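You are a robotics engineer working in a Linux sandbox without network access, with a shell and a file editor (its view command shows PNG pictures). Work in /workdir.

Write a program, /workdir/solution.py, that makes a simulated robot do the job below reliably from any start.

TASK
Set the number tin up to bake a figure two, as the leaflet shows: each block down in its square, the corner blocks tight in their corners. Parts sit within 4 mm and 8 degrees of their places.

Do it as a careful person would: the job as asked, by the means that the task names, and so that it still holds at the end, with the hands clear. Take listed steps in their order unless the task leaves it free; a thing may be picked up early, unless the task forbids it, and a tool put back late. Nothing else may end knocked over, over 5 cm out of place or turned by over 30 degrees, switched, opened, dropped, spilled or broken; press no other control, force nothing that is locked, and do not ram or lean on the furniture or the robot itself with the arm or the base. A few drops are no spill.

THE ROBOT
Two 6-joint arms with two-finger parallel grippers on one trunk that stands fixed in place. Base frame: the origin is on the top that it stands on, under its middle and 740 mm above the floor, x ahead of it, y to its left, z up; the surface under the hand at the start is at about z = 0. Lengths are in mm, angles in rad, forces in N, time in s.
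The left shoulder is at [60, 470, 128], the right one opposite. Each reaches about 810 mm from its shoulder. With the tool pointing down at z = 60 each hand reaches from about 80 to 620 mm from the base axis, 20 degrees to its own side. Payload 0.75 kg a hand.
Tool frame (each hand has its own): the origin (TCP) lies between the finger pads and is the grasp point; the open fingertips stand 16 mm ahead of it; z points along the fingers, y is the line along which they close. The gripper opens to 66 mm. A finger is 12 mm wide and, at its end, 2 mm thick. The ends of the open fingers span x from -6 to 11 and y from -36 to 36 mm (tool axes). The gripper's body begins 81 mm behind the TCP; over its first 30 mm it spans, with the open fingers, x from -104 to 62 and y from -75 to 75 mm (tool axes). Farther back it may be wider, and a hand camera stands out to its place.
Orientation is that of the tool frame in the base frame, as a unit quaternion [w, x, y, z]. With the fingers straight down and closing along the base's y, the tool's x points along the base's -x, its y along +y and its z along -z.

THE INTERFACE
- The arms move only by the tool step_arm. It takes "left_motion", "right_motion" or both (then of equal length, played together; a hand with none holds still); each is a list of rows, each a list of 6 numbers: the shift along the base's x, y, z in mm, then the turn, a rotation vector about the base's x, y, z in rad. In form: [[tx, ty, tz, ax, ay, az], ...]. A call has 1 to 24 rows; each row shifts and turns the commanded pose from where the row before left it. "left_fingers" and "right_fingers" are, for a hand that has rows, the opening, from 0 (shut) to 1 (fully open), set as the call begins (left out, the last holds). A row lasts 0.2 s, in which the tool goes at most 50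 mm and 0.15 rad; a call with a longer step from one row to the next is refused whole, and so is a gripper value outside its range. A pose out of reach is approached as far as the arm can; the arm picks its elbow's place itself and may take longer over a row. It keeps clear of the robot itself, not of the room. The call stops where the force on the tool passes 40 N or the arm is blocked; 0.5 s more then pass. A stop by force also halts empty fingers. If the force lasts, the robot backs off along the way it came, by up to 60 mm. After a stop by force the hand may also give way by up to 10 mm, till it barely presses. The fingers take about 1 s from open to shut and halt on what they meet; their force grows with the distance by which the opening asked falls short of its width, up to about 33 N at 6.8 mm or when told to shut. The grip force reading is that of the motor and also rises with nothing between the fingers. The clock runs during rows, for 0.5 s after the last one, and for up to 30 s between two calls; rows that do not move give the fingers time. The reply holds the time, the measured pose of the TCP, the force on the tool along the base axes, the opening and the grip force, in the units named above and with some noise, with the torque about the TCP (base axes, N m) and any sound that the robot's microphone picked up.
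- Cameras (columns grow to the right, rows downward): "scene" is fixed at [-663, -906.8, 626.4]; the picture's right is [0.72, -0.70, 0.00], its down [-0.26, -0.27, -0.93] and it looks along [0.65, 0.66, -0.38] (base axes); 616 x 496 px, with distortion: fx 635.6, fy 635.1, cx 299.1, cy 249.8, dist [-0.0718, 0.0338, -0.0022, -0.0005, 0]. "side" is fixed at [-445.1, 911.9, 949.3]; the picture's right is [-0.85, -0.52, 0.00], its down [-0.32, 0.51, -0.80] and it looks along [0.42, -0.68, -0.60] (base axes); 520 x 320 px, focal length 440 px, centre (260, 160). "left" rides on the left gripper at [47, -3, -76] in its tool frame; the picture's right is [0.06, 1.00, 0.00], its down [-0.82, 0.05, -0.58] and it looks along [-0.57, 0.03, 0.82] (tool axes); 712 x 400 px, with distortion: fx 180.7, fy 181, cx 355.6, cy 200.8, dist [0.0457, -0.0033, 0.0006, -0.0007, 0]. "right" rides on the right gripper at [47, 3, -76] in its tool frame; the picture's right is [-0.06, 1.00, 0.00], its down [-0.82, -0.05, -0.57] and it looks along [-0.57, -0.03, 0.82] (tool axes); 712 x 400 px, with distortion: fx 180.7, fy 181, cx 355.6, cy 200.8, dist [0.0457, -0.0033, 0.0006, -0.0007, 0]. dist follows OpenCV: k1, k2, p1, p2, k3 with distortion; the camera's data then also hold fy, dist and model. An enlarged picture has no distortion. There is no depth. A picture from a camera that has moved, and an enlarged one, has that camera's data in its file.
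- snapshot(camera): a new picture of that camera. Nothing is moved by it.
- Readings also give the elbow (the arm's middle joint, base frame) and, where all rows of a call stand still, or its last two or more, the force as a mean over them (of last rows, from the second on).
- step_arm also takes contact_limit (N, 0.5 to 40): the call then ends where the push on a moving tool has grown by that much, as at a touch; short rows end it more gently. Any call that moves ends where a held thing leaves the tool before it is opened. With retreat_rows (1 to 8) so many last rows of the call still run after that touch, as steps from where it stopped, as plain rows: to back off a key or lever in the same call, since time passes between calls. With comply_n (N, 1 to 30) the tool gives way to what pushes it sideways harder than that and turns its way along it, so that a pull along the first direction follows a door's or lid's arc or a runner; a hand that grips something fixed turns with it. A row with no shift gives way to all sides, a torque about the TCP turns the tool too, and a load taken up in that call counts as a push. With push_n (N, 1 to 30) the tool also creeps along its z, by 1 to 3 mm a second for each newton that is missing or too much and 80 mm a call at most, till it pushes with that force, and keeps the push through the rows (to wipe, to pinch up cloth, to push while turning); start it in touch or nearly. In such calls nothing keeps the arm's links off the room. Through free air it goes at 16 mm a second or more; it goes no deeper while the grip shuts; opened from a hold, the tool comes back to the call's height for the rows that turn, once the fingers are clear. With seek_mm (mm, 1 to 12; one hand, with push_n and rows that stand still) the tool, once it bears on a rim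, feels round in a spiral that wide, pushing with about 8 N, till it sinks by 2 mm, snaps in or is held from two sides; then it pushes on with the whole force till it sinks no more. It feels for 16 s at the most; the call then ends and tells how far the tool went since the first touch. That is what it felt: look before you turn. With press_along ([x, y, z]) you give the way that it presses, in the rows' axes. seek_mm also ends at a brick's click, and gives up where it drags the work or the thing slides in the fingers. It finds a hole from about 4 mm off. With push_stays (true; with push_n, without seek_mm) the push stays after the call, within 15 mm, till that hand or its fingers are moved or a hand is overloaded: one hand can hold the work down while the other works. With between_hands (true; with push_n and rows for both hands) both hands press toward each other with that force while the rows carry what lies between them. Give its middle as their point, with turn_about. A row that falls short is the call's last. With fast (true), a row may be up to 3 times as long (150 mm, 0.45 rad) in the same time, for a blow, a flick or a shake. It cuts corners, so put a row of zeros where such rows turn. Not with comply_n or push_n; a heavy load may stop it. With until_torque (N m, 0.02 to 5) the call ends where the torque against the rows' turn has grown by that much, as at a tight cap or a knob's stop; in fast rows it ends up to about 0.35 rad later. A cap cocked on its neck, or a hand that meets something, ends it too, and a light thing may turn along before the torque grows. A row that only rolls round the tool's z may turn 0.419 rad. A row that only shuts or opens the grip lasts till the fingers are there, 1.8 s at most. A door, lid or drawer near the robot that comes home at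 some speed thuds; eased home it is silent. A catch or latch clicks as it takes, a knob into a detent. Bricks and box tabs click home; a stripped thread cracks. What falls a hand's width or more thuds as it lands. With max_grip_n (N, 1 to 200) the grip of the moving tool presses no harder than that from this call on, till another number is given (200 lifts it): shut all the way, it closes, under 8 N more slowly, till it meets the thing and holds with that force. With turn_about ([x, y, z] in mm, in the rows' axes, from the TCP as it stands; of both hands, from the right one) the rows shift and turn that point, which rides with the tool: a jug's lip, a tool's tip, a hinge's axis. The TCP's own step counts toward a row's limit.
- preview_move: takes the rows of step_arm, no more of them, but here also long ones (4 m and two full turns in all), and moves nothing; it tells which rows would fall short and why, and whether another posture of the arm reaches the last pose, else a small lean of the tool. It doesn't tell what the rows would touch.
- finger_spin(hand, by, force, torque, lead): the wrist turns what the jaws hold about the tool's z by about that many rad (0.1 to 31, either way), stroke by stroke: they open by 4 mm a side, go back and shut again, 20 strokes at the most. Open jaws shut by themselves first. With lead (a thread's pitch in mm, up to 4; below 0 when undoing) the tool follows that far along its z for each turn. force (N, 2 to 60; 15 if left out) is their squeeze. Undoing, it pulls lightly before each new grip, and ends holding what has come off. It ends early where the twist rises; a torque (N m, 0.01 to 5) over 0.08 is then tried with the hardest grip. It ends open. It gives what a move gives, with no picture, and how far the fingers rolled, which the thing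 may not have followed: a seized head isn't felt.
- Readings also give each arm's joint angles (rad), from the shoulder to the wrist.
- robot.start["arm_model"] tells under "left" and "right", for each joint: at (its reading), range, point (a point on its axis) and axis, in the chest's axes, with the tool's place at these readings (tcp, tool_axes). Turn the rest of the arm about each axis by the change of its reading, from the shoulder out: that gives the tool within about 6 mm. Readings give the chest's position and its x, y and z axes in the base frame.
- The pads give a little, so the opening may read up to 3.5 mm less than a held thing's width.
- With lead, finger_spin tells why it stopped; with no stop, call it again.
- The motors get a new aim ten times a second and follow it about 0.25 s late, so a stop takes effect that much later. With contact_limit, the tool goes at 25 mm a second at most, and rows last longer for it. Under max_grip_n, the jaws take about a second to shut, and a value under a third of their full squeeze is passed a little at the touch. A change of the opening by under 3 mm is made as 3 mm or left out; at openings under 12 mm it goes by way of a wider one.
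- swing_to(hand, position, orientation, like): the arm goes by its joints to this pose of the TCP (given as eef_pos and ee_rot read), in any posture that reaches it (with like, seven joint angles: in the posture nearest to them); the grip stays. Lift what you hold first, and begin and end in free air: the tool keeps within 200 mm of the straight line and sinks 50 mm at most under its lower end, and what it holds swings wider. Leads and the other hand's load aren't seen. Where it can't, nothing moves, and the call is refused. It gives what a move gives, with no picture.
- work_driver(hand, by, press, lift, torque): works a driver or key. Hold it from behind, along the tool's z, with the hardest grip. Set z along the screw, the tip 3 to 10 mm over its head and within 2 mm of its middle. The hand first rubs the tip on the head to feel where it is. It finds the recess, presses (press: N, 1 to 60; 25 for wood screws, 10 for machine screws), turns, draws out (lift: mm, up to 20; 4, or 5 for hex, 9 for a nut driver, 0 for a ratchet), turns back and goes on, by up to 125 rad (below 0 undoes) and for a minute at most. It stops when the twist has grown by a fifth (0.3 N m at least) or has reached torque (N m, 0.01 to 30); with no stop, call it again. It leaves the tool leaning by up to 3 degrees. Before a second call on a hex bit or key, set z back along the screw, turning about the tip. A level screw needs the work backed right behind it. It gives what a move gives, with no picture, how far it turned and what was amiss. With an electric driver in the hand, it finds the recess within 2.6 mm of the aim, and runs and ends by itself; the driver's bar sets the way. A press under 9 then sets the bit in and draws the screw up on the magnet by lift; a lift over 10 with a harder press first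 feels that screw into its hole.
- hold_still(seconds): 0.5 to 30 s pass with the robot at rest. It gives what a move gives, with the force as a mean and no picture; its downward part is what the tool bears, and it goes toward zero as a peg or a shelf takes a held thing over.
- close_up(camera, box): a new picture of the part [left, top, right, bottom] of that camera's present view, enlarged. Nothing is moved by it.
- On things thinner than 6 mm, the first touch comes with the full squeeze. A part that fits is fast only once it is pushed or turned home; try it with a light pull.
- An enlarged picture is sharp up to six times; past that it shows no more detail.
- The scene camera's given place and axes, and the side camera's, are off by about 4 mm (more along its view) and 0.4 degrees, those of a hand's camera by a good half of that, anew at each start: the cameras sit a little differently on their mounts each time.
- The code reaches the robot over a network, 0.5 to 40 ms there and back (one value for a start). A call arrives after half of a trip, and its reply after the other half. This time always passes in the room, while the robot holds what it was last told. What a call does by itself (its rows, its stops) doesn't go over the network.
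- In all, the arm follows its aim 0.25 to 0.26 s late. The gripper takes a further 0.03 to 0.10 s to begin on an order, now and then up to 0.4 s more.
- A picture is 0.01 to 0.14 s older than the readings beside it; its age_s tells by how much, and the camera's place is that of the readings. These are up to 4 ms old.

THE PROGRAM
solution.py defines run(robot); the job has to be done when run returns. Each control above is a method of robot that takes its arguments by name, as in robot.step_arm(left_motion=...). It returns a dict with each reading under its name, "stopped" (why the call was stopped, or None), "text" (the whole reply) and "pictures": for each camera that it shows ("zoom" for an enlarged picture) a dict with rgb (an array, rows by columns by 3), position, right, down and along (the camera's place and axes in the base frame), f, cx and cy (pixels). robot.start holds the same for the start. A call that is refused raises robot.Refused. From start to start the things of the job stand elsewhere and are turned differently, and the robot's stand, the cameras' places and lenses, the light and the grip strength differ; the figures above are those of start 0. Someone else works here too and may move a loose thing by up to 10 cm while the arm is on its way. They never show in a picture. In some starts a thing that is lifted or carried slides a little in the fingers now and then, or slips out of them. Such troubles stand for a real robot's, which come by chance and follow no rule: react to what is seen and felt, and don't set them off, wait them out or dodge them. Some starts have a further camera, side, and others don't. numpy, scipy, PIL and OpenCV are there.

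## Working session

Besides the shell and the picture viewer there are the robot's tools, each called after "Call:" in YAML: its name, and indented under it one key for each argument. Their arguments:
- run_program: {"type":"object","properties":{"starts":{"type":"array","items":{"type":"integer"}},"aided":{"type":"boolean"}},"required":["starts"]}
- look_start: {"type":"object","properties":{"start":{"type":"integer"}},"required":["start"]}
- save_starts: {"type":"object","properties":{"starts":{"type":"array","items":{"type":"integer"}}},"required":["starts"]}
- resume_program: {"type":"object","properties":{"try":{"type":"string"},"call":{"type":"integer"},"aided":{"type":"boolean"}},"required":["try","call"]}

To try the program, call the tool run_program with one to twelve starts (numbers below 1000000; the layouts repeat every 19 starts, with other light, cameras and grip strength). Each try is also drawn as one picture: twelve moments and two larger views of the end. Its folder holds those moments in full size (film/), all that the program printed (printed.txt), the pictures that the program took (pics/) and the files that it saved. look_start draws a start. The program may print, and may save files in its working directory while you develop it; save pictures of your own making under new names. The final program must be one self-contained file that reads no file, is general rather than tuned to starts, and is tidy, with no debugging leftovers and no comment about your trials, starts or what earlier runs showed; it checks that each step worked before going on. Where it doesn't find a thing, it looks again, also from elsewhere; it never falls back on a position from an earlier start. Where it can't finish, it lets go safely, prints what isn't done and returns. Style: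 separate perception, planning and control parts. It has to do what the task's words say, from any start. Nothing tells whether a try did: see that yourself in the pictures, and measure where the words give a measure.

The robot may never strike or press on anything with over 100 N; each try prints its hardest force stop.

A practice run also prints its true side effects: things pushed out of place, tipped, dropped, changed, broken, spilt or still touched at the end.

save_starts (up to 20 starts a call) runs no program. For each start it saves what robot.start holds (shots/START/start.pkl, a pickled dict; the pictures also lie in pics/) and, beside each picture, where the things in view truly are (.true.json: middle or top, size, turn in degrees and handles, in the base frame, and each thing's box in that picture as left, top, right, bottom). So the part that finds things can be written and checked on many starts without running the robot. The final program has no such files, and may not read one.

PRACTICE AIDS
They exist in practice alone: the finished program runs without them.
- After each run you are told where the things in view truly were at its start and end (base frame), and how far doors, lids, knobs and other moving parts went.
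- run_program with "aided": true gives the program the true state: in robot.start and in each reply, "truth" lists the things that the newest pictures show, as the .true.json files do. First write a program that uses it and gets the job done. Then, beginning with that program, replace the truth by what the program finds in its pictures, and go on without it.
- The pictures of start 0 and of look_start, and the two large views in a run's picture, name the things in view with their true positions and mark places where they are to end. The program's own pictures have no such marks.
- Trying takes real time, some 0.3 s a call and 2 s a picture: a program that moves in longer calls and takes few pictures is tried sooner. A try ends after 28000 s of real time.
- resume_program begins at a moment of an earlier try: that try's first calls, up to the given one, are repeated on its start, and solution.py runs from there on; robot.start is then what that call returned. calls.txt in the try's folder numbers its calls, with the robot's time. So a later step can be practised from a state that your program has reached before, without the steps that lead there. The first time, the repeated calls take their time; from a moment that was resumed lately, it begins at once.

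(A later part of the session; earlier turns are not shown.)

```bash
cd /workdir/dev; wc -l p*.py z_dev*.py; cat build.sh; cat p0_base.py p1_shapes.py
```

```text
   173 p0_base.py
   191 p1_shapes.py
   327 p2_see.py
   306 p3_find.py
   184 p4_plan.py
   288 p4b_route.py
   163 p5_control.py
   441 p6_job.py
    33 z_dev.py
    45 z_dev2.py
  2151 total
#!/bin/sh
# build.sh: development build;  build.sh final: without the development lines
cd /workdir/dev
P="p0_base.py p1_shapes.py p2_see.py p3_find.py p4_plan.py p4b_route.py p5_control.py p6_job.py"
if [ "$1" = final ]; then cat $P | grep -v '#dev$' > ../solution.py; else cat $P ${1:-z_dev.py} > ../solution.py; fi
python -m py_compile ../solution.py && wc -l ../solution.py
"""Sets the number tin up for a figure two with two arms and their hand cameras.

Lengths are in mm and angles in rad. A pose is a 4 x 4 matrix. The parts of this file:
geometry, the things' shapes, perception, planning, control, and the job itself.
"""
from dataclasses import astuple, dataclass
from functools import cached_property, lru_cache
from itertools import chain

import cv2
import numpy as np
from scipy.ndimage import gaussian_filter1d, grey_opening
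from scipy.spatial import ConvexHull
from scipy.spatial.transform import Rotation

# ======================================================================================
# Geometry
# ======================================================================================

X, Y, Z = np.eye(3)
DEG = np.pi / 180


def length(v):
    return np.linalg.norm(v, axis=-1)


def dot(a, b):
    return np.sum(a * b, -1)


def unit(v):
    return np.asarray(v, float) / np.maximum(length(v), 1e-12)[..., None]


def turn(vector):
    """The rotation matrix of a rotation vector."""
    return Rotation.from_rotvec(vector).as_matrix()


def about(axis, angles):
    """The rotation about an axis by an angle, or a stack of them."""
    return turn(np.multiply.outer(angles, axis))


def turn_vector(matrix):
    return Rotation.from_matrix(matrix).as_rotvec()


def angle_between(a, b):
    return np.arccos(np.clip(dot(unit(a), unit(b)), -1, 1))


def turn_between(a, b):
    """The smallest rotation that takes direction a to direction b."""
    return turn(unit(np.cross(a, b) + 1e-9 * X) * angle_between(a, b))


def wrap(angle, period=2 * np.pi):
    return (angle + period / 2) % period - period / 2


def pose(position=(0, 0, 0), rotation=np.eye(3)):
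    """One pose, or a stack of them if positions or rotations are stacked."""
    stack = np.broadcast_shapes(np.shape(position)[:-1], np.shape(rotation)[:-2])
    result = np.zeros(stack + (4, 4))
    result[..., :3, :3], result[..., :3, 3], result[..., 3, 3] = rotation, position, 1
    return result


def flat_pose(x, y, z, yaw):
    return pose((x, y, z), turn(Z * yaw))


def inverse(t):
    return np.linalg.inv(t)


def rotate(t, vectors):
    return np.asarray(vectors, float) @ np.swapaxes(t[..., :3, :3], -1, -2)


def apply(t, points):
    """Points of a pose's frame in the outer frame; a stack of poses gives a stack of them."""
    return rotate(t, points) + (t[..., None, :3, 3] if np.ndim(points) > 1 else t[..., :3, 3])


def shifted(t, shift):
    return pose(t[..., :3, 3] + shift, t[..., :3, :3])


def turned(t, spin, pivot):
    """Pose t turned by a rotation vector about a point."""
    return pose(pivot - turn(spin) @ pivot, turn(spin)) @ t


def yaw_of(t):
    return float(np.arctan2(t[1, 0] - t[0, 1], t[0, 0] + t[1, 1]))


def tilt_of(t):
    return angle_between(t[..., :3, 2], Z)


def difference(a, b):
    """The shift and the turn (a rotation vector) that take pose a to pose b."""
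    return b[:3, 3] - a[:3, 3], turn_vector(b[:3, :3] @ a[:3, :3].T)


def blend(a, b, share):
    shift, spin = difference(a, b)
    return pose(a[:3, 3] + share * shift, turn(share * spin) @ a[:3, :3])


def grid(*axes):
    return np.stack(np.meshgrid(*axes, indexing="ij"), -1).reshape(-1, len(axes)).astype(float)


def spaced(a, b, step, margin=0.0):
    """Points along the segment from a to b that keep a margin from its ends."""
    a, b = np.asarray(a, float), np.asarray(b, float)
    count = max(2, round((length(b - a) - 2 * margin) / step) + 1)
    return a + np.linspace(margin, length(b - a) - margin, count)[:, None] * unit(b - a)


def compass(count):
    """Level unit vectors, evenly spread."""
    angles = np.arange(count) * 2 * np.pi / count
    return np.c_[np.cos(angles), np.sin(angles), np.zeros(count)]


class Solid:
    """The convex hull of some corners."""

    def __init__(self, corners):
        self.corners = np.asarray(corners, float)
        planes = np.unique(np.round(ConvexHull(self.corners).equations, 4) + 0.0, axis=0)
        self.normals, self.offsets = planes[:, :3], -planes[:, 3]

    @classmethod
    def prism(cls, outline, low, high):
        return cls([(p[0], p[1], z) for z in (low, high) for p in outline])

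    @classmethod
    def box(cls, xs, ys, zs):
        return cls(grid(xs, ys, zs))

    def distance(self, points):
        """A lower bound of the points' distance from the solid, below 0 inside it."""
        return np.max(points @ self.normals.T - self.offsets, -1)

    def hides(self, eye, points, grow):
        """Whether the solid, grown on all sides, lies between the eye and each point."""
        rate = (points - eye) @ self.normals.T
        rate[np.abs(rate) < 1e-9] = 1e-9
        crossing = (self.offsets + grow - self.normals @ eye) / rate
        enter = np.max(np.where(rate < 0, crossing, 0.0), -1)
        leave = np.min(np.where(rate > 0, crossing, 1.0), -1)
        return enter < leave

    def edges(self):
        """Each edge as its two ends and the normals of the two faces that meet in it."""
        on_face = np.abs(self.corners @ self.normals.T - self.offsets) < 0.1
        for i, j in zip(*np.triu_indices(len(self.corners), 1)):
            faces = self.normals[on_face[i] & on_face[j]]
            if len(faces) == 2:
                yield self.corners[i], self.corners[j], faces[0], faces[1]

    @cached_property
    def wire(self):
        """Points along all edges."""
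        return np.unique(np.vstack([spaced(a, b, 12) for a, b, _, _ in self.edges()]), axis=0)


# ======================================================================================
# Shapes
# ======================================================================================

PITCH = 52.0            # of the tin's squares
TIN_FLOOR = 4.0         # heights above the table
TIN_RIB = 5.5
TIN_RIM = 50.0
BOARD_TOP = 8.0         # of the boards that the blocks come on
BLOCK_HALF = 25.5
BLOCK_FOOT = 3.7        # heights above a block's underside
BLOCK_TOP = 45.0
KNOB_TOP = 66.0
KNOB_RADIUS = 7.5
FINGER_TIP = 16.0       # ahead of the TCP
FULL_OPENING = 66.0
PAD = np.array([3.0, 0.0, 8.0])     # where the fingers hold a knob's middle, in the tool's frame

# How a line of a shape shows in a picture.
EDGE = 0                # any change of colour
CURVE = 1               # the same, but only where it is the shape's outline
SHADE = 2               # dark inside and light outside
RIM = 3                 # the same, but only where it is the shape's outline
RIDGE = 4               # a thin light line


class Shape:
    """Solids that fill a thing, and points along the lines that it shows in a picture.

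    Each line is (points, tangents, one face's normal, the other's, rounding radius, kind).
    """

    def __init__(self, solids, lines):
        self.solids = solids
        self.corners = np.vstack([solid.corners for solid in solids])
        self.middle = solids[0].corners.mean(0)
        self.points, self.tangents, self.first, self.second = (
            np.vstack([np.broadcast_to(line[i], line[0].shape) for line in lines])
            for i in range(4))
        self.radii, self.kinds = (
            np.concatenate([np.full(len(line[0]), line[i]) for line in lines]) for i in (4, 5))

    def facing(self, eyes):
        """Which line points show from each eye, and which of them are on the outline."""
        first, second = (eyes @ normals.T > dot(normals, self.points)
                         for normals in (self.first, self.second))
        outline = first != second
        shows = first | second | (self.kinds == SHADE)
        return np.where(np.isin(self.kinds, (CURVE, RIM)), outline, shows), outline

    def lines_from(self, eye):
        """Points, tangents, outward directions, kinds and outline flags of what the eye sees."""
        shows, outline = self.facing(eye)
        middle = self.first + self.second
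        axis = self.points - (self.radii / (1 + dot(self.first, self.second)))[:, None] * middle
        grazing = unit(np.cross(axis - eye, self.tangents))
        grazing *= np.sign(dot(grazing, middle))[:, None]
        outward = np.where(outline[:, None], grazing, unit(middle))
        points = axis + self.radii[:, None] * outward
        for solid in self.solids:
            shows &= (self.kinds == RIM) | ~solid.hides(eye, points, -0.4)
        return tuple(a[shows] for a in (points, self.tangents, outward, self.kinds, outline))


def lines_of(solid, step, margin, radius=0.0, wanted=lambda a, b: True):
    return [(spaced(a, b, step, min(margin, length(b - a) / 3)), unit(b - a), n, m, radius, EDGE)
            for a, b, n, m in solid.edges() if wanted(a, b)]


class BlockShape(Shape):
    """A block on an inset foot with a knob on top. Its origin is its square's middle, below."""

    def __init__(self, name, tint, outline, foot, knob, turns):
        self.name, self.tint = name, tint
        self.knob = np.array([*knob, 0.0])
        self.symmetries = pose(rotation=about(Z, np.arange(turns) * 2 * np.pi / turns))
        self.body = Solid.prism(outline, BLOCK_FOOT, BLOCK_TOP)
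        foot, ring = Solid.prism(foot, 0, BLOCK_FOOT), compass(16)
        head = Solid.prism(self.knob + KNOB_RADIUS * ring, 51.5, 64)
        neck = Solid.prism(self.knob + 5.75 * ring, BLOCK_TOP, KNOB_TOP)
        lines = lines_of(self.body, 3.3, 4, 0.5)
        lines += lines_of(foot, 5, 5, 0.5, lambda a, b: a[2] == b[2] == 0)
        around = np.cross(Z, ring)
        lines += [(self.knob + 6 * ring + KNOB_TOP * Z, around, Z, unit(ring + Z), 0, EDGE),
                  (self.knob + KNOB_RADIUS * ring + 64 * Z, around, unit(ring + Z), ring, 0, EDGE),
                  (self.knob + KNOB_RADIUS * ring + 51.5 * Z, around, -Z, ring, 0, CURVE),
                  (self.knob + 5.75 * ring + BLOCK_TOP * Z, around, ring, ring, 0, EDGE)]
        lines += [(spaced(a, b, 3, 1.5), Z, n, m, KNOB_RADIUS, CURVE)
                  for a, b, n, m in head.edges() if a[2] != b[2]]
        super().__init__([self.body, foot, head, neck], lines)
        self.wire = np.vstack([self.body.wire, foot.wire, head.corners[::4]])
        self.inside = np.vstack([self.middle + 0.75 * (self.body.corners - self.middle),
                                 self.knob + 57 * Z])

    def nearest_twin(self, at, other):
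        """Of the poses that look the same as this one, the nearest to another, and its angle to it."""
        twins = at @ self.symmetries
        angles = length(turn_vector(twins[:, :3, :3] @ other[:3, :3].T))
        return twins[np.argmin(angles)], angles.min()

    def resting_attitudes(self, count):
        """The rotations that set it on its foot and on each side, turned all round the upright."""
        spins = about(Z, np.arange(count) * 2 * np.pi / count)
        return [spins @ turn_between(down, -Z)
                for down in (-Z, *(n for n in self.body.normals if abs(n[2]) < 0.5))]


def square_shape():
    corners = grid((-1, 1), (-1, 1))
    return BlockShape("square", 1, BLOCK_HALF * corners, 24.0 * corners, (0, 0), 4)


def corner_shape():
    """Half a square, with its right angle at (-x, -y)."""
    outline = [(-25.4, -25.4), (24.8, -25.4), (-25.4, 24.8)]
    foot = [(-24, -24), (21.9, -24), (-24, 21.9)]
    return BlockShape("corner", -1, outline, foot, (-10.4, -10.4), 1)


def tin_shape():
    """The tin's x runs from the figure's foot to its head; its origin is on the table."""
    half = np.array([2.5, 1.5, 0]) * PITCH
    solids, lines = [], []
    for out in compass(4).round():
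        along = np.cross(Z, out)
        middle, side = out * half, along * half
        solids.append(Solid([middle + a * out + b * (side + 4 * along) + c * Z
                             for a, b, c in grid((0, 4), (-1, 1), (0, TIN_RIM))]))
        wall = spaced(middle - side, middle + side, 4, 5)
        lines += [(wall - 0.8 * out + (TIN_FLOOR + 0.6) * Z, along, -out, -out, 0, SHADE),
                  (wall + 4.9 * out + TIN_RIM * Z, along, out, Z, 2, RIM)]
    for across, along, count in ((X, Y, 5), (Y, X, 3)):
        for i in range(1, count):
            middle = (i - count / 2) * PITCH * across + TIN_RIB * Z
            rib = spaced(middle - along * half, middle + along * half, 4, 4)
            lines.append((rib, along, Z, Z, 0, RIDGE))
    return Shape(solids, lines)


def leaflet_shape():
    """A sheet that leans back, toward +x, on a prop; its origin is the middle of its foot."""
    stand = Solid([(x, y, z) for y in (-210, 210) for x, z in ((0, 0), (134, 265), (193, 0))])
    return Shape([stand], lines_of(stand, 10, 10, 0, lambda a, b: max(a[0], b[0]) < 150))


@lru_cache
def fingers_shape(opening):
    """Both fingers in the tool's frame. Sections are x from, x to, y from, y to and z."""
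    taper = ((-2, 8.5, 0, 1.5, FINGER_TIP), (-22, 20, 5, 23, -37))
    belly = ((-22, 21, 5, 23, -37), (-25, 26, 5, 24, -43), (-25, 26, 5, 24, -50),
             (-20, 20, 5, 28, -76))
    outline = (((8.4, 1.1, FINGER_TIP), (11.9, 11.9, -4), X),
               ((8.4, 0.1, FINGER_TIP), (-1.6, 0.1, FINGER_TIP), -Y),
               ((-1.6, 0.1, FINGER_TIP), (-8.8, 2.1, -4), -Y))
    solids, lines, out = [], [], Y * opening / 2
    for side in ((1, 1, 1), (1, -1, 1)):
        solids += [Solid([(out + (x, y, s[4])) * side for s in part for x in s[:2] for y in s[2:4]])
                   for part in (taper, belly)]
        for a, b, normal in outline:
            a, b, normal = (out + a) * side, (out + b) * side, normal * side
            lines.append((spaced(a, b, 1.5, 2), unit(b - a), normal, normal, 0, SHADE))
    return Shape(solids, lines)


SQUARE, CORNER = square_shape(), corner_shape()
TIN, LEAFLET = tin_shape(), leaflet_shape()


@dataclass(eq=False)
class Thing:
    shape: Shape
    pose: np.ndarray

    @property
    def middle(self):
        return apply(self.pose, self.shape.middle)

    @property
    def lowest(self):
        return apply(self.pose, self.shape.corners)[:, 2].min()

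    def distance(self, points):
        local = apply(inverse(self.pose), points)
        return np.min([solid.distance(local) for solid in self.shape.solids], 0)

    def hides(self, eye, points, grow):
        back = inverse(self.pose)
        eye, points = apply(back, eye), apply(back, points)
        return np.any([solid.hides(eye, points, grow) for solid in self.shape.solids], 0)
```

```bash
cd /workdir/dev; cat p2_see.py
```

```text
# ======================================================================================
# Perception
# ======================================================================================

TINT_LIMIT = 0.06       # a block's colour begins here
DARK = 22               # below this brightness a picture tells neither colours nor edges for sure
SOFT_EDGE = 1.7         # by how many mm the shading may shift a rounded edge within the outline
DIRECTIONS = 8          # of the edges that a search tells apart


def sample(image, pixels):
    """The image's values at fractional pixels, which come in an array of rows."""
    pixels = pixels.astype(np.float32)
    return cv2.remap(image, pixels[..., 0], pixels[..., 1], cv2.INTER_LINEAR,
                     borderMode=cv2.BORDER_REPLICATE)


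class Bias:
    """By how much a hand is really off what its motors tell.

    sag turns it and rise lifts it in the base frame; offset shifts its fingers before its camera.
    """

    def __init__(self):
        self.sag, self.rise, self.offset = np.eye(3), 0.0, np.zeros(3)
        self.levelled_at = None     # the reading at which sag and rise were last found
        self.first = None           # what they were found to be the first time

    def true(self, reading):
        """Where the fingers are at a reading of the tool's pose."""
        return pose(reading[..., :3, 3] + self.rise * Z,
                    self.sag @ reading[..., :3, :3]) @ pose(self.offset)

    def as_read(self, tool):
        tool = tool @ pose(-self.offset)
        return pose(tool[..., :3, 3] - self.rise * Z, self.sag.T @ tool[..., :3, :3])

    def doubt(self, reading):
        """0 where the hand was last levelled, and up to 1 far from there."""
        if self.levelled_at is None:
            return 1.0
        shift, spin = difference(self.levelled_at, reading)
        return min(length(shift) / 250 + length(spin) / 1.5, 1.0)

    def level(self, reading, seen):
        """Takes up that a thing seen at this pose stands level on the table; returns its pose."""
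        before_hand = inverse(self.true(reading)) @ seen
        self.sag = turn_between(seen[:3, 2], Z) @ self.sag
        self.rise -= (self.true(reading) @ before_hand)[2, 3]
        self.levelled_at, self.first = reading, self.first or (self.sag, self.rise)
        return self.true(reading) @ before_hand

    def forget(self):
        """Goes back to what was found the first time."""
        if self.first:
            (self.sag, self.rise), self.levelled_at = self.first, None


class View:
    """A picture of a hand's camera, with where the hand and its fingers were."""

    def __init__(self, picture, reading, opening, bias, white=None):
        axes = np.c_[picture["right"], picture["down"], picture["along"]]
        camera = pose(picture["position"], Rotation.from_matrix(axes).as_matrix())
        self.mount = inverse(reading) @ camera
        self.reading, self.opening, self.bias = reading, opening, bias
        self.focal = np.array([picture["f"], picture.get("fy", picture["f"])])
        self.centre = np.array([picture["cx"], picture["cy"]])
        self.distortion = picture.get("dist")
        self.rgb = np.asarray(picture["rgb"], np.float32)
        self.size = np.array(self.rgb.shape[1::-1])
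        self.white = self.find_white() if white is None else white
        self.locate()

    def locate(self):
        """Places tool and camera by what is now known of the hand's bias."""
        self.tool = self.bias.true(self.reading)
        self.camera = self.tool @ pose(-self.bias.offset) @ self.mount
        self.eye = self.camera[:3, 3]
        self.fingers = Thing(fingers_shape(round(self.opening)), self.tool)
        self.free = ~self.cover([self.fingers], round(self.focal[0] / 60))

    def find_white(self):
        """The colour that grey things have in this picture."""
        colours = self.rgb[::3, ::3].reshape(-1, 3) + 1
        light = colours.mean(1)
        plain = (np.ptp(colours, axis=1) < 0.25 * light) & (light > 60) & (light < 240)
        return np.median(colours[plain] / light[plain, None], 0) if plain.any() else np.ones(3)

    @cached_property
    def tint(self):
        """Above 0 where the picture is pink, below 0 where it is teal."""
        red, green, _ = cv2.split(cv2.GaussianBlur(self.rgb / self.white, (0, 0), 0.8))
        return ((red - green) / (red + green + 30)).astype(np.float32)

    @cached_property
    def vivid(self):
        """The pixels that can show nothing grey."""
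        return np.abs(self.tint) > 2.5 * TINT_LIMIT

    @cached_property
    def brightness(self):
        return cv2.GaussianBlur(self.rgb, (0, 0), 1.0).max(2)

    @cached_property
    def edge_distances(self):
        """For each direction, how many pixels away the nearest edge of that direction is."""
        smooth = cv2.GaussianBlur(self.rgb, (0, 0), 1.0)
        across, down = cv2.Sobel(smooth, -1, 1, 0), cv2.Sobel(smooth, -1, 0, 1)
        edges = cv2.Canny(across.astype(np.int16), down.astype(np.int16), 10, 22, L2gradient=True)
        slope = np.arctan2(2 * dot(across, down), dot(across, across) - dot(down, down)) / 2
        step = np.pi / DIRECTIONS
        return np.array([cv2.distanceTransform(
            np.uint8((edges == 0) | (np.abs(wrap(slope + np.pi / 2 - i * step, np.pi)) > step)),
            cv2.DIST_L2, 3) for i in range(DIRECTIONS)])

    def project(self, points):
        local = (points - self.eye) @ self.camera[:3, :3]
        flat = local[..., :2] / np.maximum(local[..., 2:], 1e-3)
        if self.distortion is not None:
            k1, k2, p1, p2, _ = self.distortion
            x, y = flat[..., 0], flat[..., 1]
            r = np.minimum(x * x + y * y, 6.5)
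            gain = 1 + k1 * r + k2 * r * r
            flat = np.stack([x * gain + 2 * p1 * x * y + p2 * (r + 2 * x * x),
                             y * gain + 2 * p2 * x * y + p1 * (r + 2 * y * y)], -1)
        return flat * self.focal + self.centre

    def scale(self, point):
        """Pixels to the mm at a point."""
        return self.focal[0] / max((point - self.eye) @ self.camera[:3, 2], 30.0)

    def frames(self, pixels, margin=3):
        return np.all((pixels >= margin) & (pixels < self.size - 1 - margin), -1)

    def cells(self, pixels):
        """The rows and columns to look pixels up with."""
        whole = np.clip(pixels + 0.5, 0, self.size - 1).astype(int)
        return whole[..., 1], whole[..., 0]

    def sees(self, points, obstacles=()):
        seen = self.frames(self.project(points))
        for thing in (self.fingers, *obstacles):
            if seen.any():
                seen[seen] = ~thing.hides(self.eye, points[seen], 1.0 if thing is self.fingers else 0.3)
        return seen

    def cover(self, things, grow=0):
        """The pixels that these things take up, with a margin of so many more."""
        mask = np.zeros(self.size[::-1], np.uint8)
        for thing in things:
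            for solid in thing.shape.solids:
                points = apply(thing.pose, solid.wire)
                points = points[(points - self.eye) @ self.camera[:3, 2] > 5]
                if len(points) > 2:
                    pixels = np.clip(self.project(points), -20000, 20000).round().astype(np.int32)
                    cv2.fillConvexPoly(mask, cv2.convexHull(pixels), 1)
        return cv2.dilate(mask, np.ones((2 * grow + 1,) * 2, np.uint8)) > 0


@dataclass
class Fit:
    """A thing's pose as a picture shows it."""
    pose: np.ndarray
    hits: int           # line points that lie on a line of the picture
    support: float      # their share of those that should show

    @property
    def merit(self):
        return self.hits * self.support


@dataclass
class Matches:
    """Points on a shape's lines, and where across those lines a picture has them."""
    points: np.ndarray
    across: np.ndarray      # directions in the picture
    gaps: np.ndarray        # pixels along those
    found: np.ndarray
    weights: np.ndarray     # less on lines that are seen end on or lie in the dark
    reach: np.ndarray       # pixels that were searched

    def __add__(self, other):
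        return Matches(*map(np.concatenate, zip(astuple(self), astuple(other)))) if other else self


def match_lines(view, shape, at, obstacles, reach):
    """Looks across each line of a shape at this pose, reach mm far, for its picture."""
    lines = shape.lines_from(apply(inverse(at), view.eye))
    points = apply(at, lines[0])
    seen = view.frames(view.project(points)) if obstacles is None else view.sees(points, obstacles)
    if shape is TIN:
        seen &= ~view.vivid[view.cells(view.project(points))] & ((lines[3] != RIM) | (reach < 2.3))
    if not seen.any():
        return None
    points, (_, tangents, outward, kinds, outline) = points[seen], (a[seen] for a in lines)
    pixels, scale = view.project(points), view.scale(points.mean(0))
    run = (view.project(points + 0.3 * rotate(at, tangents)) - pixels) / 0.3
    along = unit(run)
    across = along[:, ::-1] * (-1, 1)
    inward = dot(view.project(points + 0.3 * rotate(at, outward)) - pixels, across) < 0
    across[inward] *= -1

    soft = (kinds == EDGE) & ~outline
    reach = np.maximum(2.0, scale * np.where(soft, max(reach, SOFT_EDGE), reach))
    step = 0.5 if reach.max() < 7 else 1.0
    rims = kinds == RIM         # the light streaks on them are wiped out, gleam pixels to each side
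    gleam = 1.3 * view.scale(points[rims].mean(0)) if rims.any() else 0
    span = np.ceil(reach.max() + 4 + gleam)
    offsets = np.arange(-span, span + 0.1, step)
    track = pixels[:, None] + across[:, None] * offsets[:, None]
    colours = np.mean([sample(view.rgb, track + side * along[:, None]) for side in (-1, 0, 1)], 0)
    colours[rims] = grey_opening(colours[rims], (1, 2 * round(gleam / step) + 1, 1))
    slopes = gaussian_filter1d(colours, 0.9 / step, 1, order=1) / step
    response = np.where(np.isin(kinds, (SHADE, RIM))[:, None], slopes.mean(2), length(slopes) / 1.5)
    ridges, width = kinds == RIDGE, max(1.1, 0.6 * scale) / step
    response[ridges] = -gaussian_filter1d(colours[ridges].mean(2), width, 1, order=2) * width ** 2
    found, favour = response > 1.5, 1
    if isinstance(shape, BlockShape):
        response = np.sqrt(response)
        tints = shape.tint * sample(view.tint, track)
        fading = -gaussian_filter1d(np.clip(tints, 0, 2.5 * TINT_LIMIT), 1.2 / step, 1, order=1) / step
        favour = 1 + 100 * (outline & (reach > 3))[:, None] * np.maximum(fading, 0) / np.maximum(response, 1)
        # An outline lies where the block's colour ends, not beyond a dark gap.
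        colour = gaussian_filter1d(shape.tint * (colours / view.white) @ (1, -1, 0), 0.7 / step, 1)
        kept = np.roll(colour / np.maximum(np.maximum.accumulate(colour, 1), 4), round(2 / step), 1)
        kept = np.where(outline[:, None], np.clip(kept / 0.6, 0, 1), 1)
        favour = favour * kept
        found &= np.roll(tints > TINT_LIMIT / 2, round(2 / step), 1) & (kept > 0.2)
    found &= (response >= np.roll(response, 1, 1)) & (response >= np.roll(response, -1, 1))
    distance = offsets / reach[:, None]
    worth = np.where(found & (np.abs(distance) <= 1), response * favour, 0)
    rows, best = np.arange(len(points)), np.argmax(worth * np.exp(-0.5 * distance ** 2), 1)
    before, peak, after = (response[rows, best + i] for i in (-1, 0, 1))
    between = np.clip(0.5 * (before - after) / np.minimum(before - 2 * peak + after, -1e-6), -1, 1)
    found = worth[rows, best] > 0
    lit = found | (sample(view.brightness, track[:, np.abs(offsets) <= 4]).max(1) > DARK)
    weights = np.clip(length(run) / scale, 0.2, 1) * np.where(lit, 1, 0.2)
    return Matches(points, across, offsets[best] + step * between, found, weights, reach)


def fit_shape(view, shape, guess, obstacles, reach, leeway, riders=()):
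    """Moves a shape from a guessed pose till its lines lie on those of the picture.

    reach (mm) is how far the lines are first looked for. leeway tells how far the guess may
    be off: in mm along, and in rad about, the base's three axes. With obstacles None, not
    even the fingers count as hiding anything. riders are things in the shape's frame that
    go along with it and help with their lines.
    """
    at, stiffness = guess, np.diag(1 / np.asarray(leeway, float) ** 2)
    middle = shape.points.mean(0)
    for stage in (*(reach * 0.6 ** np.arange(np.log(1.2 / reach) / np.log(0.6))), 1.0, 0.8):
        aboard = [Thing(rider.shape, at @ rider.pose) for rider in riders]
        lines = own = match_lines(view, shape, at, obstacles + aboard if aboard else obstacles, stage)
        if own is None:
            return Fit(at, 0, 0.0)
        for rider in aboard:
            others = [Thing(shape, at), *obstacles, *(other for other in aboard if other is not rider)]
            lines = lines + match_lines(view, rider.shape, rider.pose, others, stage)
        pivot = apply(at, middle)
        pixels, slack = view.project(lines.points), lines.reach / 4
        pull = np.stack([dot(view.project(lines.points + 0.1 * axis) - pixels, lines.across)
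                         for axis in np.eye(3)], -1) / 0.1
        rows = np.c_[pull, np.cross(lines.points - pivot, pull)]
        moved = np.r_[pivot - apply(guess, middle), difference(guess, at)[1]]
        misses = lines.gaps / 2
        for _ in range(6):
            weights = lines.found * lines.weights / (slack ** 2 + misses ** 2) / 2
            change = np.linalg.solve(rows.T @ (rows * weights[:, None]) + stiffness,
                                     rows.T @ (weights * lines.gaps) - stiffness @ moved)
            misses = lines.gaps - rows @ change
        at = shifted(turned(at, change[3:], pivot), change[:3])
    hits = own.weights @ (own.found & (np.abs(misses) < 2 * slack)[:len(own.found)])
    return Fit(at, round(hits), hits / own.weights.sum())


def line_scores(view, shape, poses, blocked, tolerance, every=4):
    """For each pose, how many line points have an edge of the picture near, and how many show."""
    points, tangents = shape.points[::every], shape.tangents[::every]
    near, showing = np.zeros((2, len(poses)))
    for i in range(0, len(poses), 2000):
        some = poses[i:i + 2000]
        eyes = np.einsum("nji,nj->ni", some[:, :3, :3], view.eye - some[:, :3, 3])
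        pixels = view.project(apply(some, points))
        run = view.project(apply(some, points + tangents)) - pixels
        direction = np.round(np.arctan2(run[..., 1], run[..., 0]) * DIRECTIONS / np.pi).astype(int)
        cells = view.cells(pixels)
        shows = shape.facing(eyes)[0][:, ::every] & view.frames(pixels) & ~blocked[cells]
        limit = max(2.0, tolerance * view.scale(some[:, :3, 3].mean(0)))
        distance = view.edge_distances[(direction % DIRECTIONS, *cells)]
        near[i:i + 2000] = np.sum(shows * np.maximum(1 - distance / limit, 0), 1)
        showing[i:i + 2000] = shows.sum(1)
    return near, showing


def best_apart(poses, scores, points, count, apart):
    """The best poses, of which no two put all the points within so many mm of each other."""
    order = np.argsort(-scores)[:4000]
    placed, chosen = apply(poses[order], points), []
    while len(order) and len(chosen) < count:
        chosen.append(poses[order[0]])
        far = length(placed - placed[0]).max(1) > apart
        order, placed = order[far], placed[far]
    return chosen


def find_flat(view, shape, places, yaws, obstacles, tolerance, leeway):
    """Searches for a thing that stands level on the table at one of these places."""
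    spots = np.c_[places, np.zeros(len(places))]
    poses = pose(spots[:, None], about(Z, yaws)[None]).reshape(-1, 4, 4)
    blocked = ~view.free | view.vivid | view.cover(obstacles)
    near, showing = line_scores(view, shape, poses, blocked, tolerance, len(shape.points) // 100)
    guesses = best_apart(poses, near / (showing + 20), shape.corners, 8, 2 * tolerance)
    fits = [fit_shape(view, shape, guess, obstacles, 2 * tolerance, leeway) for guess in guesses]
    return polished(view, shape, best_fit(fits), obstacles, leeway)


def best_fit(fits):
    return max(fits, key=lambda fit: fit.merit)


def polished(view, shape, fit, obstacles, leeway):
    """A fit made anew from where it ended, for as long as that makes it better."""
    while (again := fit_shape(view, shape, fit.pose, obstacles, 6, leeway)).merit > 1.03 * fit.merit:
        fit = again
    return fit
```

```bash
cd /workdir/dev; cat p3_find.py
```

```text
def find_fingers(views):
    """How far the fingers lie from where the views have them, in the tool's frame."""
    fits = [fit_shape(view, view.fingers.shape, view.tool, None, 7, (4, 4, 4, 1e-4, 1e-4, 1e-4))
            for view in views]
    offsets = [apply(inverse(view.tool), fit.pose[:3, 3])
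               for view, fit in zip(views, fits) if fit.support > 0.75]
    return np.median(offsets, 0) if offsets else np.zeros(3)


def on_right_squares(view, fit, obstacles, leeway):
    """Shifts a fit of the tin by whole squares, for as long as that makes it better."""
    while True:
        other = best_fit([fit_shape(view, TIN, fit.pose @ pose(PITCH * way), obstacles, 6, leeway)
                          for way in compass(4)])
        if other.merit <= 1.03 * fit.merit:
            return fit
        fit = polished(view, TIN, other, obstacles, leeway)


def find_tin(view, obstacles):
    """Searches all that the picture shows of the table for the tin."""
    places = grid(np.arange(80, 520, 8), np.arange(-300, 300, 8))
    places = places[view.frames(view.project(np.c_[places, np.zeros(len(places))]))]
    if not len(places):
        return None
    leeway = (30, 30, 10, 0.1, 0.1, 0.1)
    fit = find_flat(view, TIN, places, np.arange(-40, 41, 4) * DEG, obstacles, 8, leeway)
    fit = on_right_squares(view, fit, obstacles, leeway)
    print(f"      tin anywhere hits {fit.hits} support {fit.support:.2f} at {fit.pose[:3, 3].round()}")  #dev
    return fit if fit.support > 0.6 and fit.hits > 120 and tilt_of(fit.pose) < 12 * DEG else None


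def find_tin_again(view, last, obstacles, placed):
    """Finds the tin, with the blocks that are placed in it, within half a square of its last pose."""
    doubt = view.bias.doubt(view.reading)
    leeway = np.array([2, 2, 1.2, 0.008, 0.008, 0.015]) + doubt * np.array([6, 6, 4, 0.03, 0.03, 0.03])
    riders = [Thing(block.shape, inverse(last) @ block.pose) for block in placed]
    fit = fit_shape(view, TIN, last, obstacles, 3.5, leeway, riders)
    if fit.support < 0.85:
        print(f"      tin near hits {fit.hits} support {fit.support:.2f} doubt {doubt:.2f}")  #dev
        steps = np.arange(-24, 25, 4)
        far = find_flat(view, TIN, last[:2, 3] + grid(steps, steps),
                        yaw_of(last) + np.arange(-8, 9, 2) * DEG, obstacles + placed, 4, 2 * leeway)
        far = fit_shape(view, TIN, far.pose, obstacles, 3.5, leeway, riders)
        if far.merit > (1.3 - 0.25 * doubt) * fit.merit:
            fit = far
    print(f"      tin hits {fit.hits} support {fit.support:.2f} moved {(fit.pose[:3, 3] - last[:3, 3]).round(1)} {(difference(last, fit.pose)[1] / DEG).round(1)}")  #dev
    return fit if fit.support > 0.65 and fit.hits > 12 + 30 * doubt else None


def find_leaflet(view, tin):
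    """Searches beyond the head end of the tin for the leaflet."""
    places = tin.pose[:2, 3] + grid(np.arange(130, 330, 10), np.arange(-200, 201, 10))
    fit = find_flat(view, LEAFLET, places, np.arange(-30, 31, 3) * DEG, [tin], 10,
                    (20, 20, 3, 0.01, 0.01, 0.1))
    return fit if fit.support > 0.45 and fit.hits > 30 else None


@lru_cache
def search_attitudes(shape):
    """Rotations of a block, from likely to unlikely: resting, leaning, and all of them."""
    def spun(downs, count):
        spins = about(Z, np.arange(count) * 2 * np.pi / count)
        return [spins @ turn_between(down, -Z) for down in downs]

    def without_twins(attitudes):
        likeness = [np.einsum("nij,ij->n", attitudes, twin[:3, :3] @ turn([0.1, 0.2, 0.3]))
                    for twin in shape.symmetries]
        return attitudes[np.argmax(likeness, 0) == 0]

    heights, angles = np.linspace(-0.99, 0.99, 90), 2.4 * np.arange(90)
    sphere = np.c_[np.sqrt(1 - heights ** 2)[:, None] * np.c_[np.cos(angles), np.sin(angles)], heights]
    kinds = shape.resting_attitudes(36), spun(0.27 * compass(6) - Z, 28), spun(sphere, 20)
    return [without_twins(np.vstack(kind)) for kind in kinds]


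class BlockSearch:
    """Finds the blocks of one shape in one picture, one after the other."""

    def __init__(self, view, shape, obstacles):
        self.view, self.shape, self.obstacles = view, shape, list(obstacles)
        self.coloured = shape.tint * view.tint > TINT_LIMIT
        self.bare = ~self.coloured & (view.brightness > DARK)

    def cover(self, *shapes, grow=0):
        return self.view.cover([thing for thing in self.obstacles if thing.shape in shapes], grow)

    def all(self, level, thorough):
        """The blocks, other than the obstacles, that rest at about this height."""
        view, found = self.view, []
        spots = grid(*(np.arange(-450, 450, 3) + middle for middle in view.eye[:2]), [level + 22])
        spots = spots[(spots[:, 0] > -80) & (spots[:, 0] < 700) & (np.abs(spots[:, 1]) < 650)]
        spots = spots[view.frames(view.project(spots))]
        spots = spots[self.coloured[view.cells(view.project(spots))]]
        spots = spots[view.sees(spots, [thing for thing in self.obstacles if thing.shape is LEAFLET])]
        while len(spots):
            left = np.uint8(self.coloured & view.free & ~self.cover(SQUARE, CORNER, grow=2))
            depth = cv2.distanceTransform(left, cv2.DIST_L2, 3)[view.cells(view.project(spots))]
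            depth /= view.focal[0] / ((spots - view.eye) @ view.camera[:3, 2])
            if depth.max() < 7:
                break
            apart = length(spots - spots[np.argmax(depth)])
            fit = self.best_at(spots[(apart < 36) & (depth > 3)], level, thorough)
            if fit is not None:
                found.append(Thing(self.shape, fit.pose))
                self.obstacles.append(found[-1])
            spots = spots[apart > (6 if fit else 25)]
        return found

    def best_at(self, spots, level, thorough):
        best, most = None, 0.55
        for attitudes in search_attitudes(self.shape)[:3 if thorough else 2]:
            if most < 0.8:
                for fit in self.fits_at(spots[::1 + len(attitudes) // 400], level, attitudes):
                    worth = self.worth(fit)
                    if worth > most:
                        best, most = fit, worth
        return best

    def fits_at(self, spots, level, attitudes):
        """Fits from the likeliest poses that have the block's middle on the rays to these spots."""
        view, shape = self.view, self.shape
        heights = level - np.min(attitudes[:, 2] @ (shape.corners - shape.middle).T, 1)
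        shares = (heights - view.eye[2]) / (spots[0, 2] - view.eye[2])
        middles = view.eye + shares[:, None, None] * (spots - view.eye)
        poses = pose(middles - (attitudes @ shape.middle)[:, None], attitudes[:, None]).reshape(-1, 4, 4)
        blocked = ~view.free | self.cover(SQUARE, CORNER)
        allowed = self.coloured | blocked | self.cover(TIN)
        pixels = view.project(apply(poses, shape.inside))
        poses = poses[np.sum(view.frames(pixels) & ~allowed[view.cells(pixels)], 1) <= 1]
        if not len(poses):
            return []
        near, showing = line_scores(view, shape, poses, blocked, 4.5, 3)
        guesses = best_apart(poses, near / (showing + 8), shape.inside, 12, 7)
        return [self.refit(guess, 5, (10, 10, 5, 0.2, 0.2, 0.2)) for guess in guesses]

    def refit(self, guess, reach, leeway=None):
        """leeway is as for fit_shape; left out, it grows with the reach."""
        leeway = leeway or (2 * reach, 2 * reach, 5, *[0.025 * reach] * 3)
        return fit_shape(self.view, self.shape, guess, self.obstacles, reach, leeway)

    def refits(self, guess):
        return [self.refit(guess, reach) for reach in (2, 4, 7)]

    def best_of(self, fits, head_start=0.0):
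        """The pose of the worthiest fit, and its worth. Of nearly equal ones the first is taken."""
        worths = np.array([self.worth(fit) for fit in fits])
        print("        worths", worths.round(2)) if head_start else None  #dev
        best = np.argmax(worths > worths.max() - 0.025) if worths[0] < worths.max() - head_start else 0
        return fits[best].pose, worths[best]

    def worth(self, fit):
        """Near 1 for a fit whose lines are all there and that is coloured all over."""
        thing, view = Thing(self.shape, fit.pose), self.view
        pixels = np.argwhere(view.cover([thing])[::4, ::4] & view.free[::4, ::4])[:, ::-1] * 4
        if len(pixels) < 10 or thing.lowest < -15:
            return 0.0
        grey = pixels[self.bare[pixels[:, 1], pixels[:, 0]]]
        rays = np.c_[(grey - view.centre) / view.focal, np.ones(len(grey))] @ view.camera[:3, :3].T
        depth = (thing.middle - view.eye) @ view.camera[:3, 2]
        bare = view.sees(view.eye + depth * rays, self.obstacles).sum() / len(pixels)
        inside = apply(fit.pose, self.shape.inside)
        sunk = max([0] + [-other.distance(inside).min() for other in self.obstacles])
        return 1.08 * fit.support * fit.hits / (fit.hits + 12) - 3 * max(bare - 0.04, 0) - 0.05 * sunk


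class Scene:
    """What is known of the things on the table."""

    def __init__(self, fixtures):
        self.fixtures, self.tin, self.leaflet = fixtures, None, None
        self.blocks = []        # all that are known and not in a hand
        self.placed = {}        # those of them that were seen to sit in a place, by place

    def things(self, without=None):
        return [thing for thing in (self.tin, self.leaflet, *self.blocks)
                if thing is not None and thing is not without]

    def obstacles(self, without=None):
        return self.fixtures + self.things(without)

    def loose(self, shape=None):
        return [block for block in self.blocks
                if block not in self.placed.values() and shape in (None, block.shape)]

    def loosen(self, block):
        self.placed = {place: other for place, other in self.placed.items() if other is not block}

    def drop(self, block):
        """Forgets a block."""
        self.loosen(block)
        self.blocks = [other for other in self.blocks if other is not block]

    def in_tin(self, at):
        """A pose in the tin's frame."""
        return inverse(self.tin.pose) @ at

    def holds(self, point):
        """Whether a point lies over the tin's floor."""
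        return np.all(np.abs(apply(inverse(self.tin.pose), point)[:2]) < (2.5 * PITCH, 1.5 * PITCH))

    def missing(self):
        """The shapes of which fewer blocks are known than the figure takes."""
        return [shape for shape in (SQUARE, CORNER)
                if sum(block.shape is shape for block in self.blocks) < 4]

    def take_tin(self, view, fit):
        """Levels the hand by the tin, and moves what is in and by the tin along with it."""
        seen = view.bias.level(view.reading, fit.pose)
        view.locate()
        if self.tin is not None:
            along = [block for block in self.blocks if self.holds(block.middle)]
            if self.leaflet is not None and length(seen[:3, 3] - self.tin.pose[:3, 3]) < 35:
                along.append(self.leaflet)
            for thing in along:
                thing.pose = seen @ self.in_tin(thing.pose)
        self.tin = Thing(TIN, seen)

    def see_tin(self, view, load=None, anywhere=False, least=0.0):
        """Whether the picture shows the tin with at least this support; brings it up to date."""
        held = [Thing(load.shape, view.tool @ load.pose)] if load else []
        fit = find_tin(view, held) if anywhere else find_tin_again(
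            view, self.tin.pose, self.loose() + held, list(self.placed.values()))
        if fit is None or fit.support < least:
            return False
        self.take_tin(view, fit)
        return True

    def shown_share(self, view, block):
        """How much of a block the picture should show."""
        points = block.shape.lines_from(apply(inverse(block.pose), view.eye))[0]
        return view.sees(apply(block.pose, points[::3]), self.things(block)).mean()

    def see_block(self, view, block, least=0.6):
        """Whether the picture shows a block about where it was; brings its pose up to date."""
        search = BlockSearch(view, block.shape, self.things(block))
        seen, worth = search.best_of(search.refits(block.pose))
        print(f"      {block.shape.name} at {block.middle.round(0)} worth {worth:.2f} moved {(seen[:3, 3] - block.pose[:3, 3]).round(1)} {(difference(block.pose, seen)[1] / DEG).round(1)}")  #dev
        if worth > least:
            block.pose = seen
        return worth > least

    def see_seated(self, view, block, seat):
        """Like see_block, for a block at a seat in the tin: it lies flat there, or tipped up by a rib."""
        search = BlockSearch(view, block.shape, self.things(block))
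        seat = block.shape.nearest_twin(self.tin.pose @ seat, block.pose)[0]
        flat = max((search.refit(seat, reach, (2, 2, 0.2, 0.003, 0.003, 0.03)) for reach in (2.5, 5)),
                   key=search.worth)
        tipped = [seat @ pose(3 * side + 1.4 * Z, turn(np.cross(side, Z) * 3.4 * DEG)) for side in compass(4)]
        seen, worth = search.best_of([flat, *(search.refit(guess, 2.5, (2, 2, 0.5, 0.03, 0.03, 0.03))
                                              for guess in tipped)], 0.06)
        if worth > 0.55:
            block.pose = seen
        return worth > 0.55

    def see_blocks(self, view, thorough=False):
        """Brings the loose blocks in a picture up to date and adds new ones; returns those seen."""
        seen, unseen = [], {}
        for block in self.loose():
            shown = self.shown_share(view, block)
            if shown > 0.4 and self.see_block(view, block, 0.72):
                seen.append(block)
            else:
                unseen[block] = shown
        self.blocks = [block for block in self.blocks if block not in unseen]
        found = []
        for level in (5.0, TIN_RIM) if thorough else (5.0,):
            for shape in (SQUARE, CORNER):
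                found += BlockSearch(view, shape, self.things() + found).all(level, thorough)
        for block, shown in unseen.items():
            same = [new for new in found if new.shape is block.shape
                    and length(new.middle - block.middle) < 30]
            if same:
                block.pose = block.shape.nearest_twin(same[0].pose, block.pose)[0]
                found.remove(same[0])
                seen.append(block)
            if same or shown < 0.75:
                self.blocks.append(block)
            print(f"      unseen {block.shape.name} {block.middle.round(0)} tilt {tilt_of(block.pose) / DEG:.0f} shown {shown:.2f} again {bool(same)}") if shown >= 0.4 or same else None  #dev
        for new in found:  #dev
            print(f"      new {new.shape.name} {new.middle.round(0)} tilt {tilt_of(new.pose) / DEG:.0f}")  #dev
        self.blocks += found
        return seen + found

    def see_held(self, view, load, steady=True):
        """Whether the picture shows the load, a block in the tool's frame; brings it up to date.

        A steady load is taken to be where it was unless it clearly looks otherwise.
        """
        search, last = BlockSearch(view, load.shape, self.things()), view.tool @ load.pose
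        same = search.refit(last, 1.5, (0.6, 0.6, 0.6, 0.01, 0.01, 0.01))
        seen, worth = search.best_of([same, *search.refits(last)], 0.06 * steady)
        if worth < 0.6:
            print(f"      held near worth {worth:.2f}")  #dev
            pad = apply(view.tool, PAD)
            spins = rotate(view.tool, grid([0], np.arange(-90, 91, 10), (-12, 0, 12)) * DEG)
            swung = search.best_of([search.refit(turned(last, spin, pad), 6) for spin in spins])
            if swung[1] > max(worth + 0.15, 0.68):
                seen, worth = swung
        moved = difference(load.pose, inverse(view.tool) @ seen)  #dev
        print(f"      held worth {worth:.2f} moved {moved[0].round(1)} {(moved[1] / DEG).round(1)}")  #dev
        if worth > 0.5:
            load.pose = inverse(view.tool) @ seen
        return worth > 0.5
```

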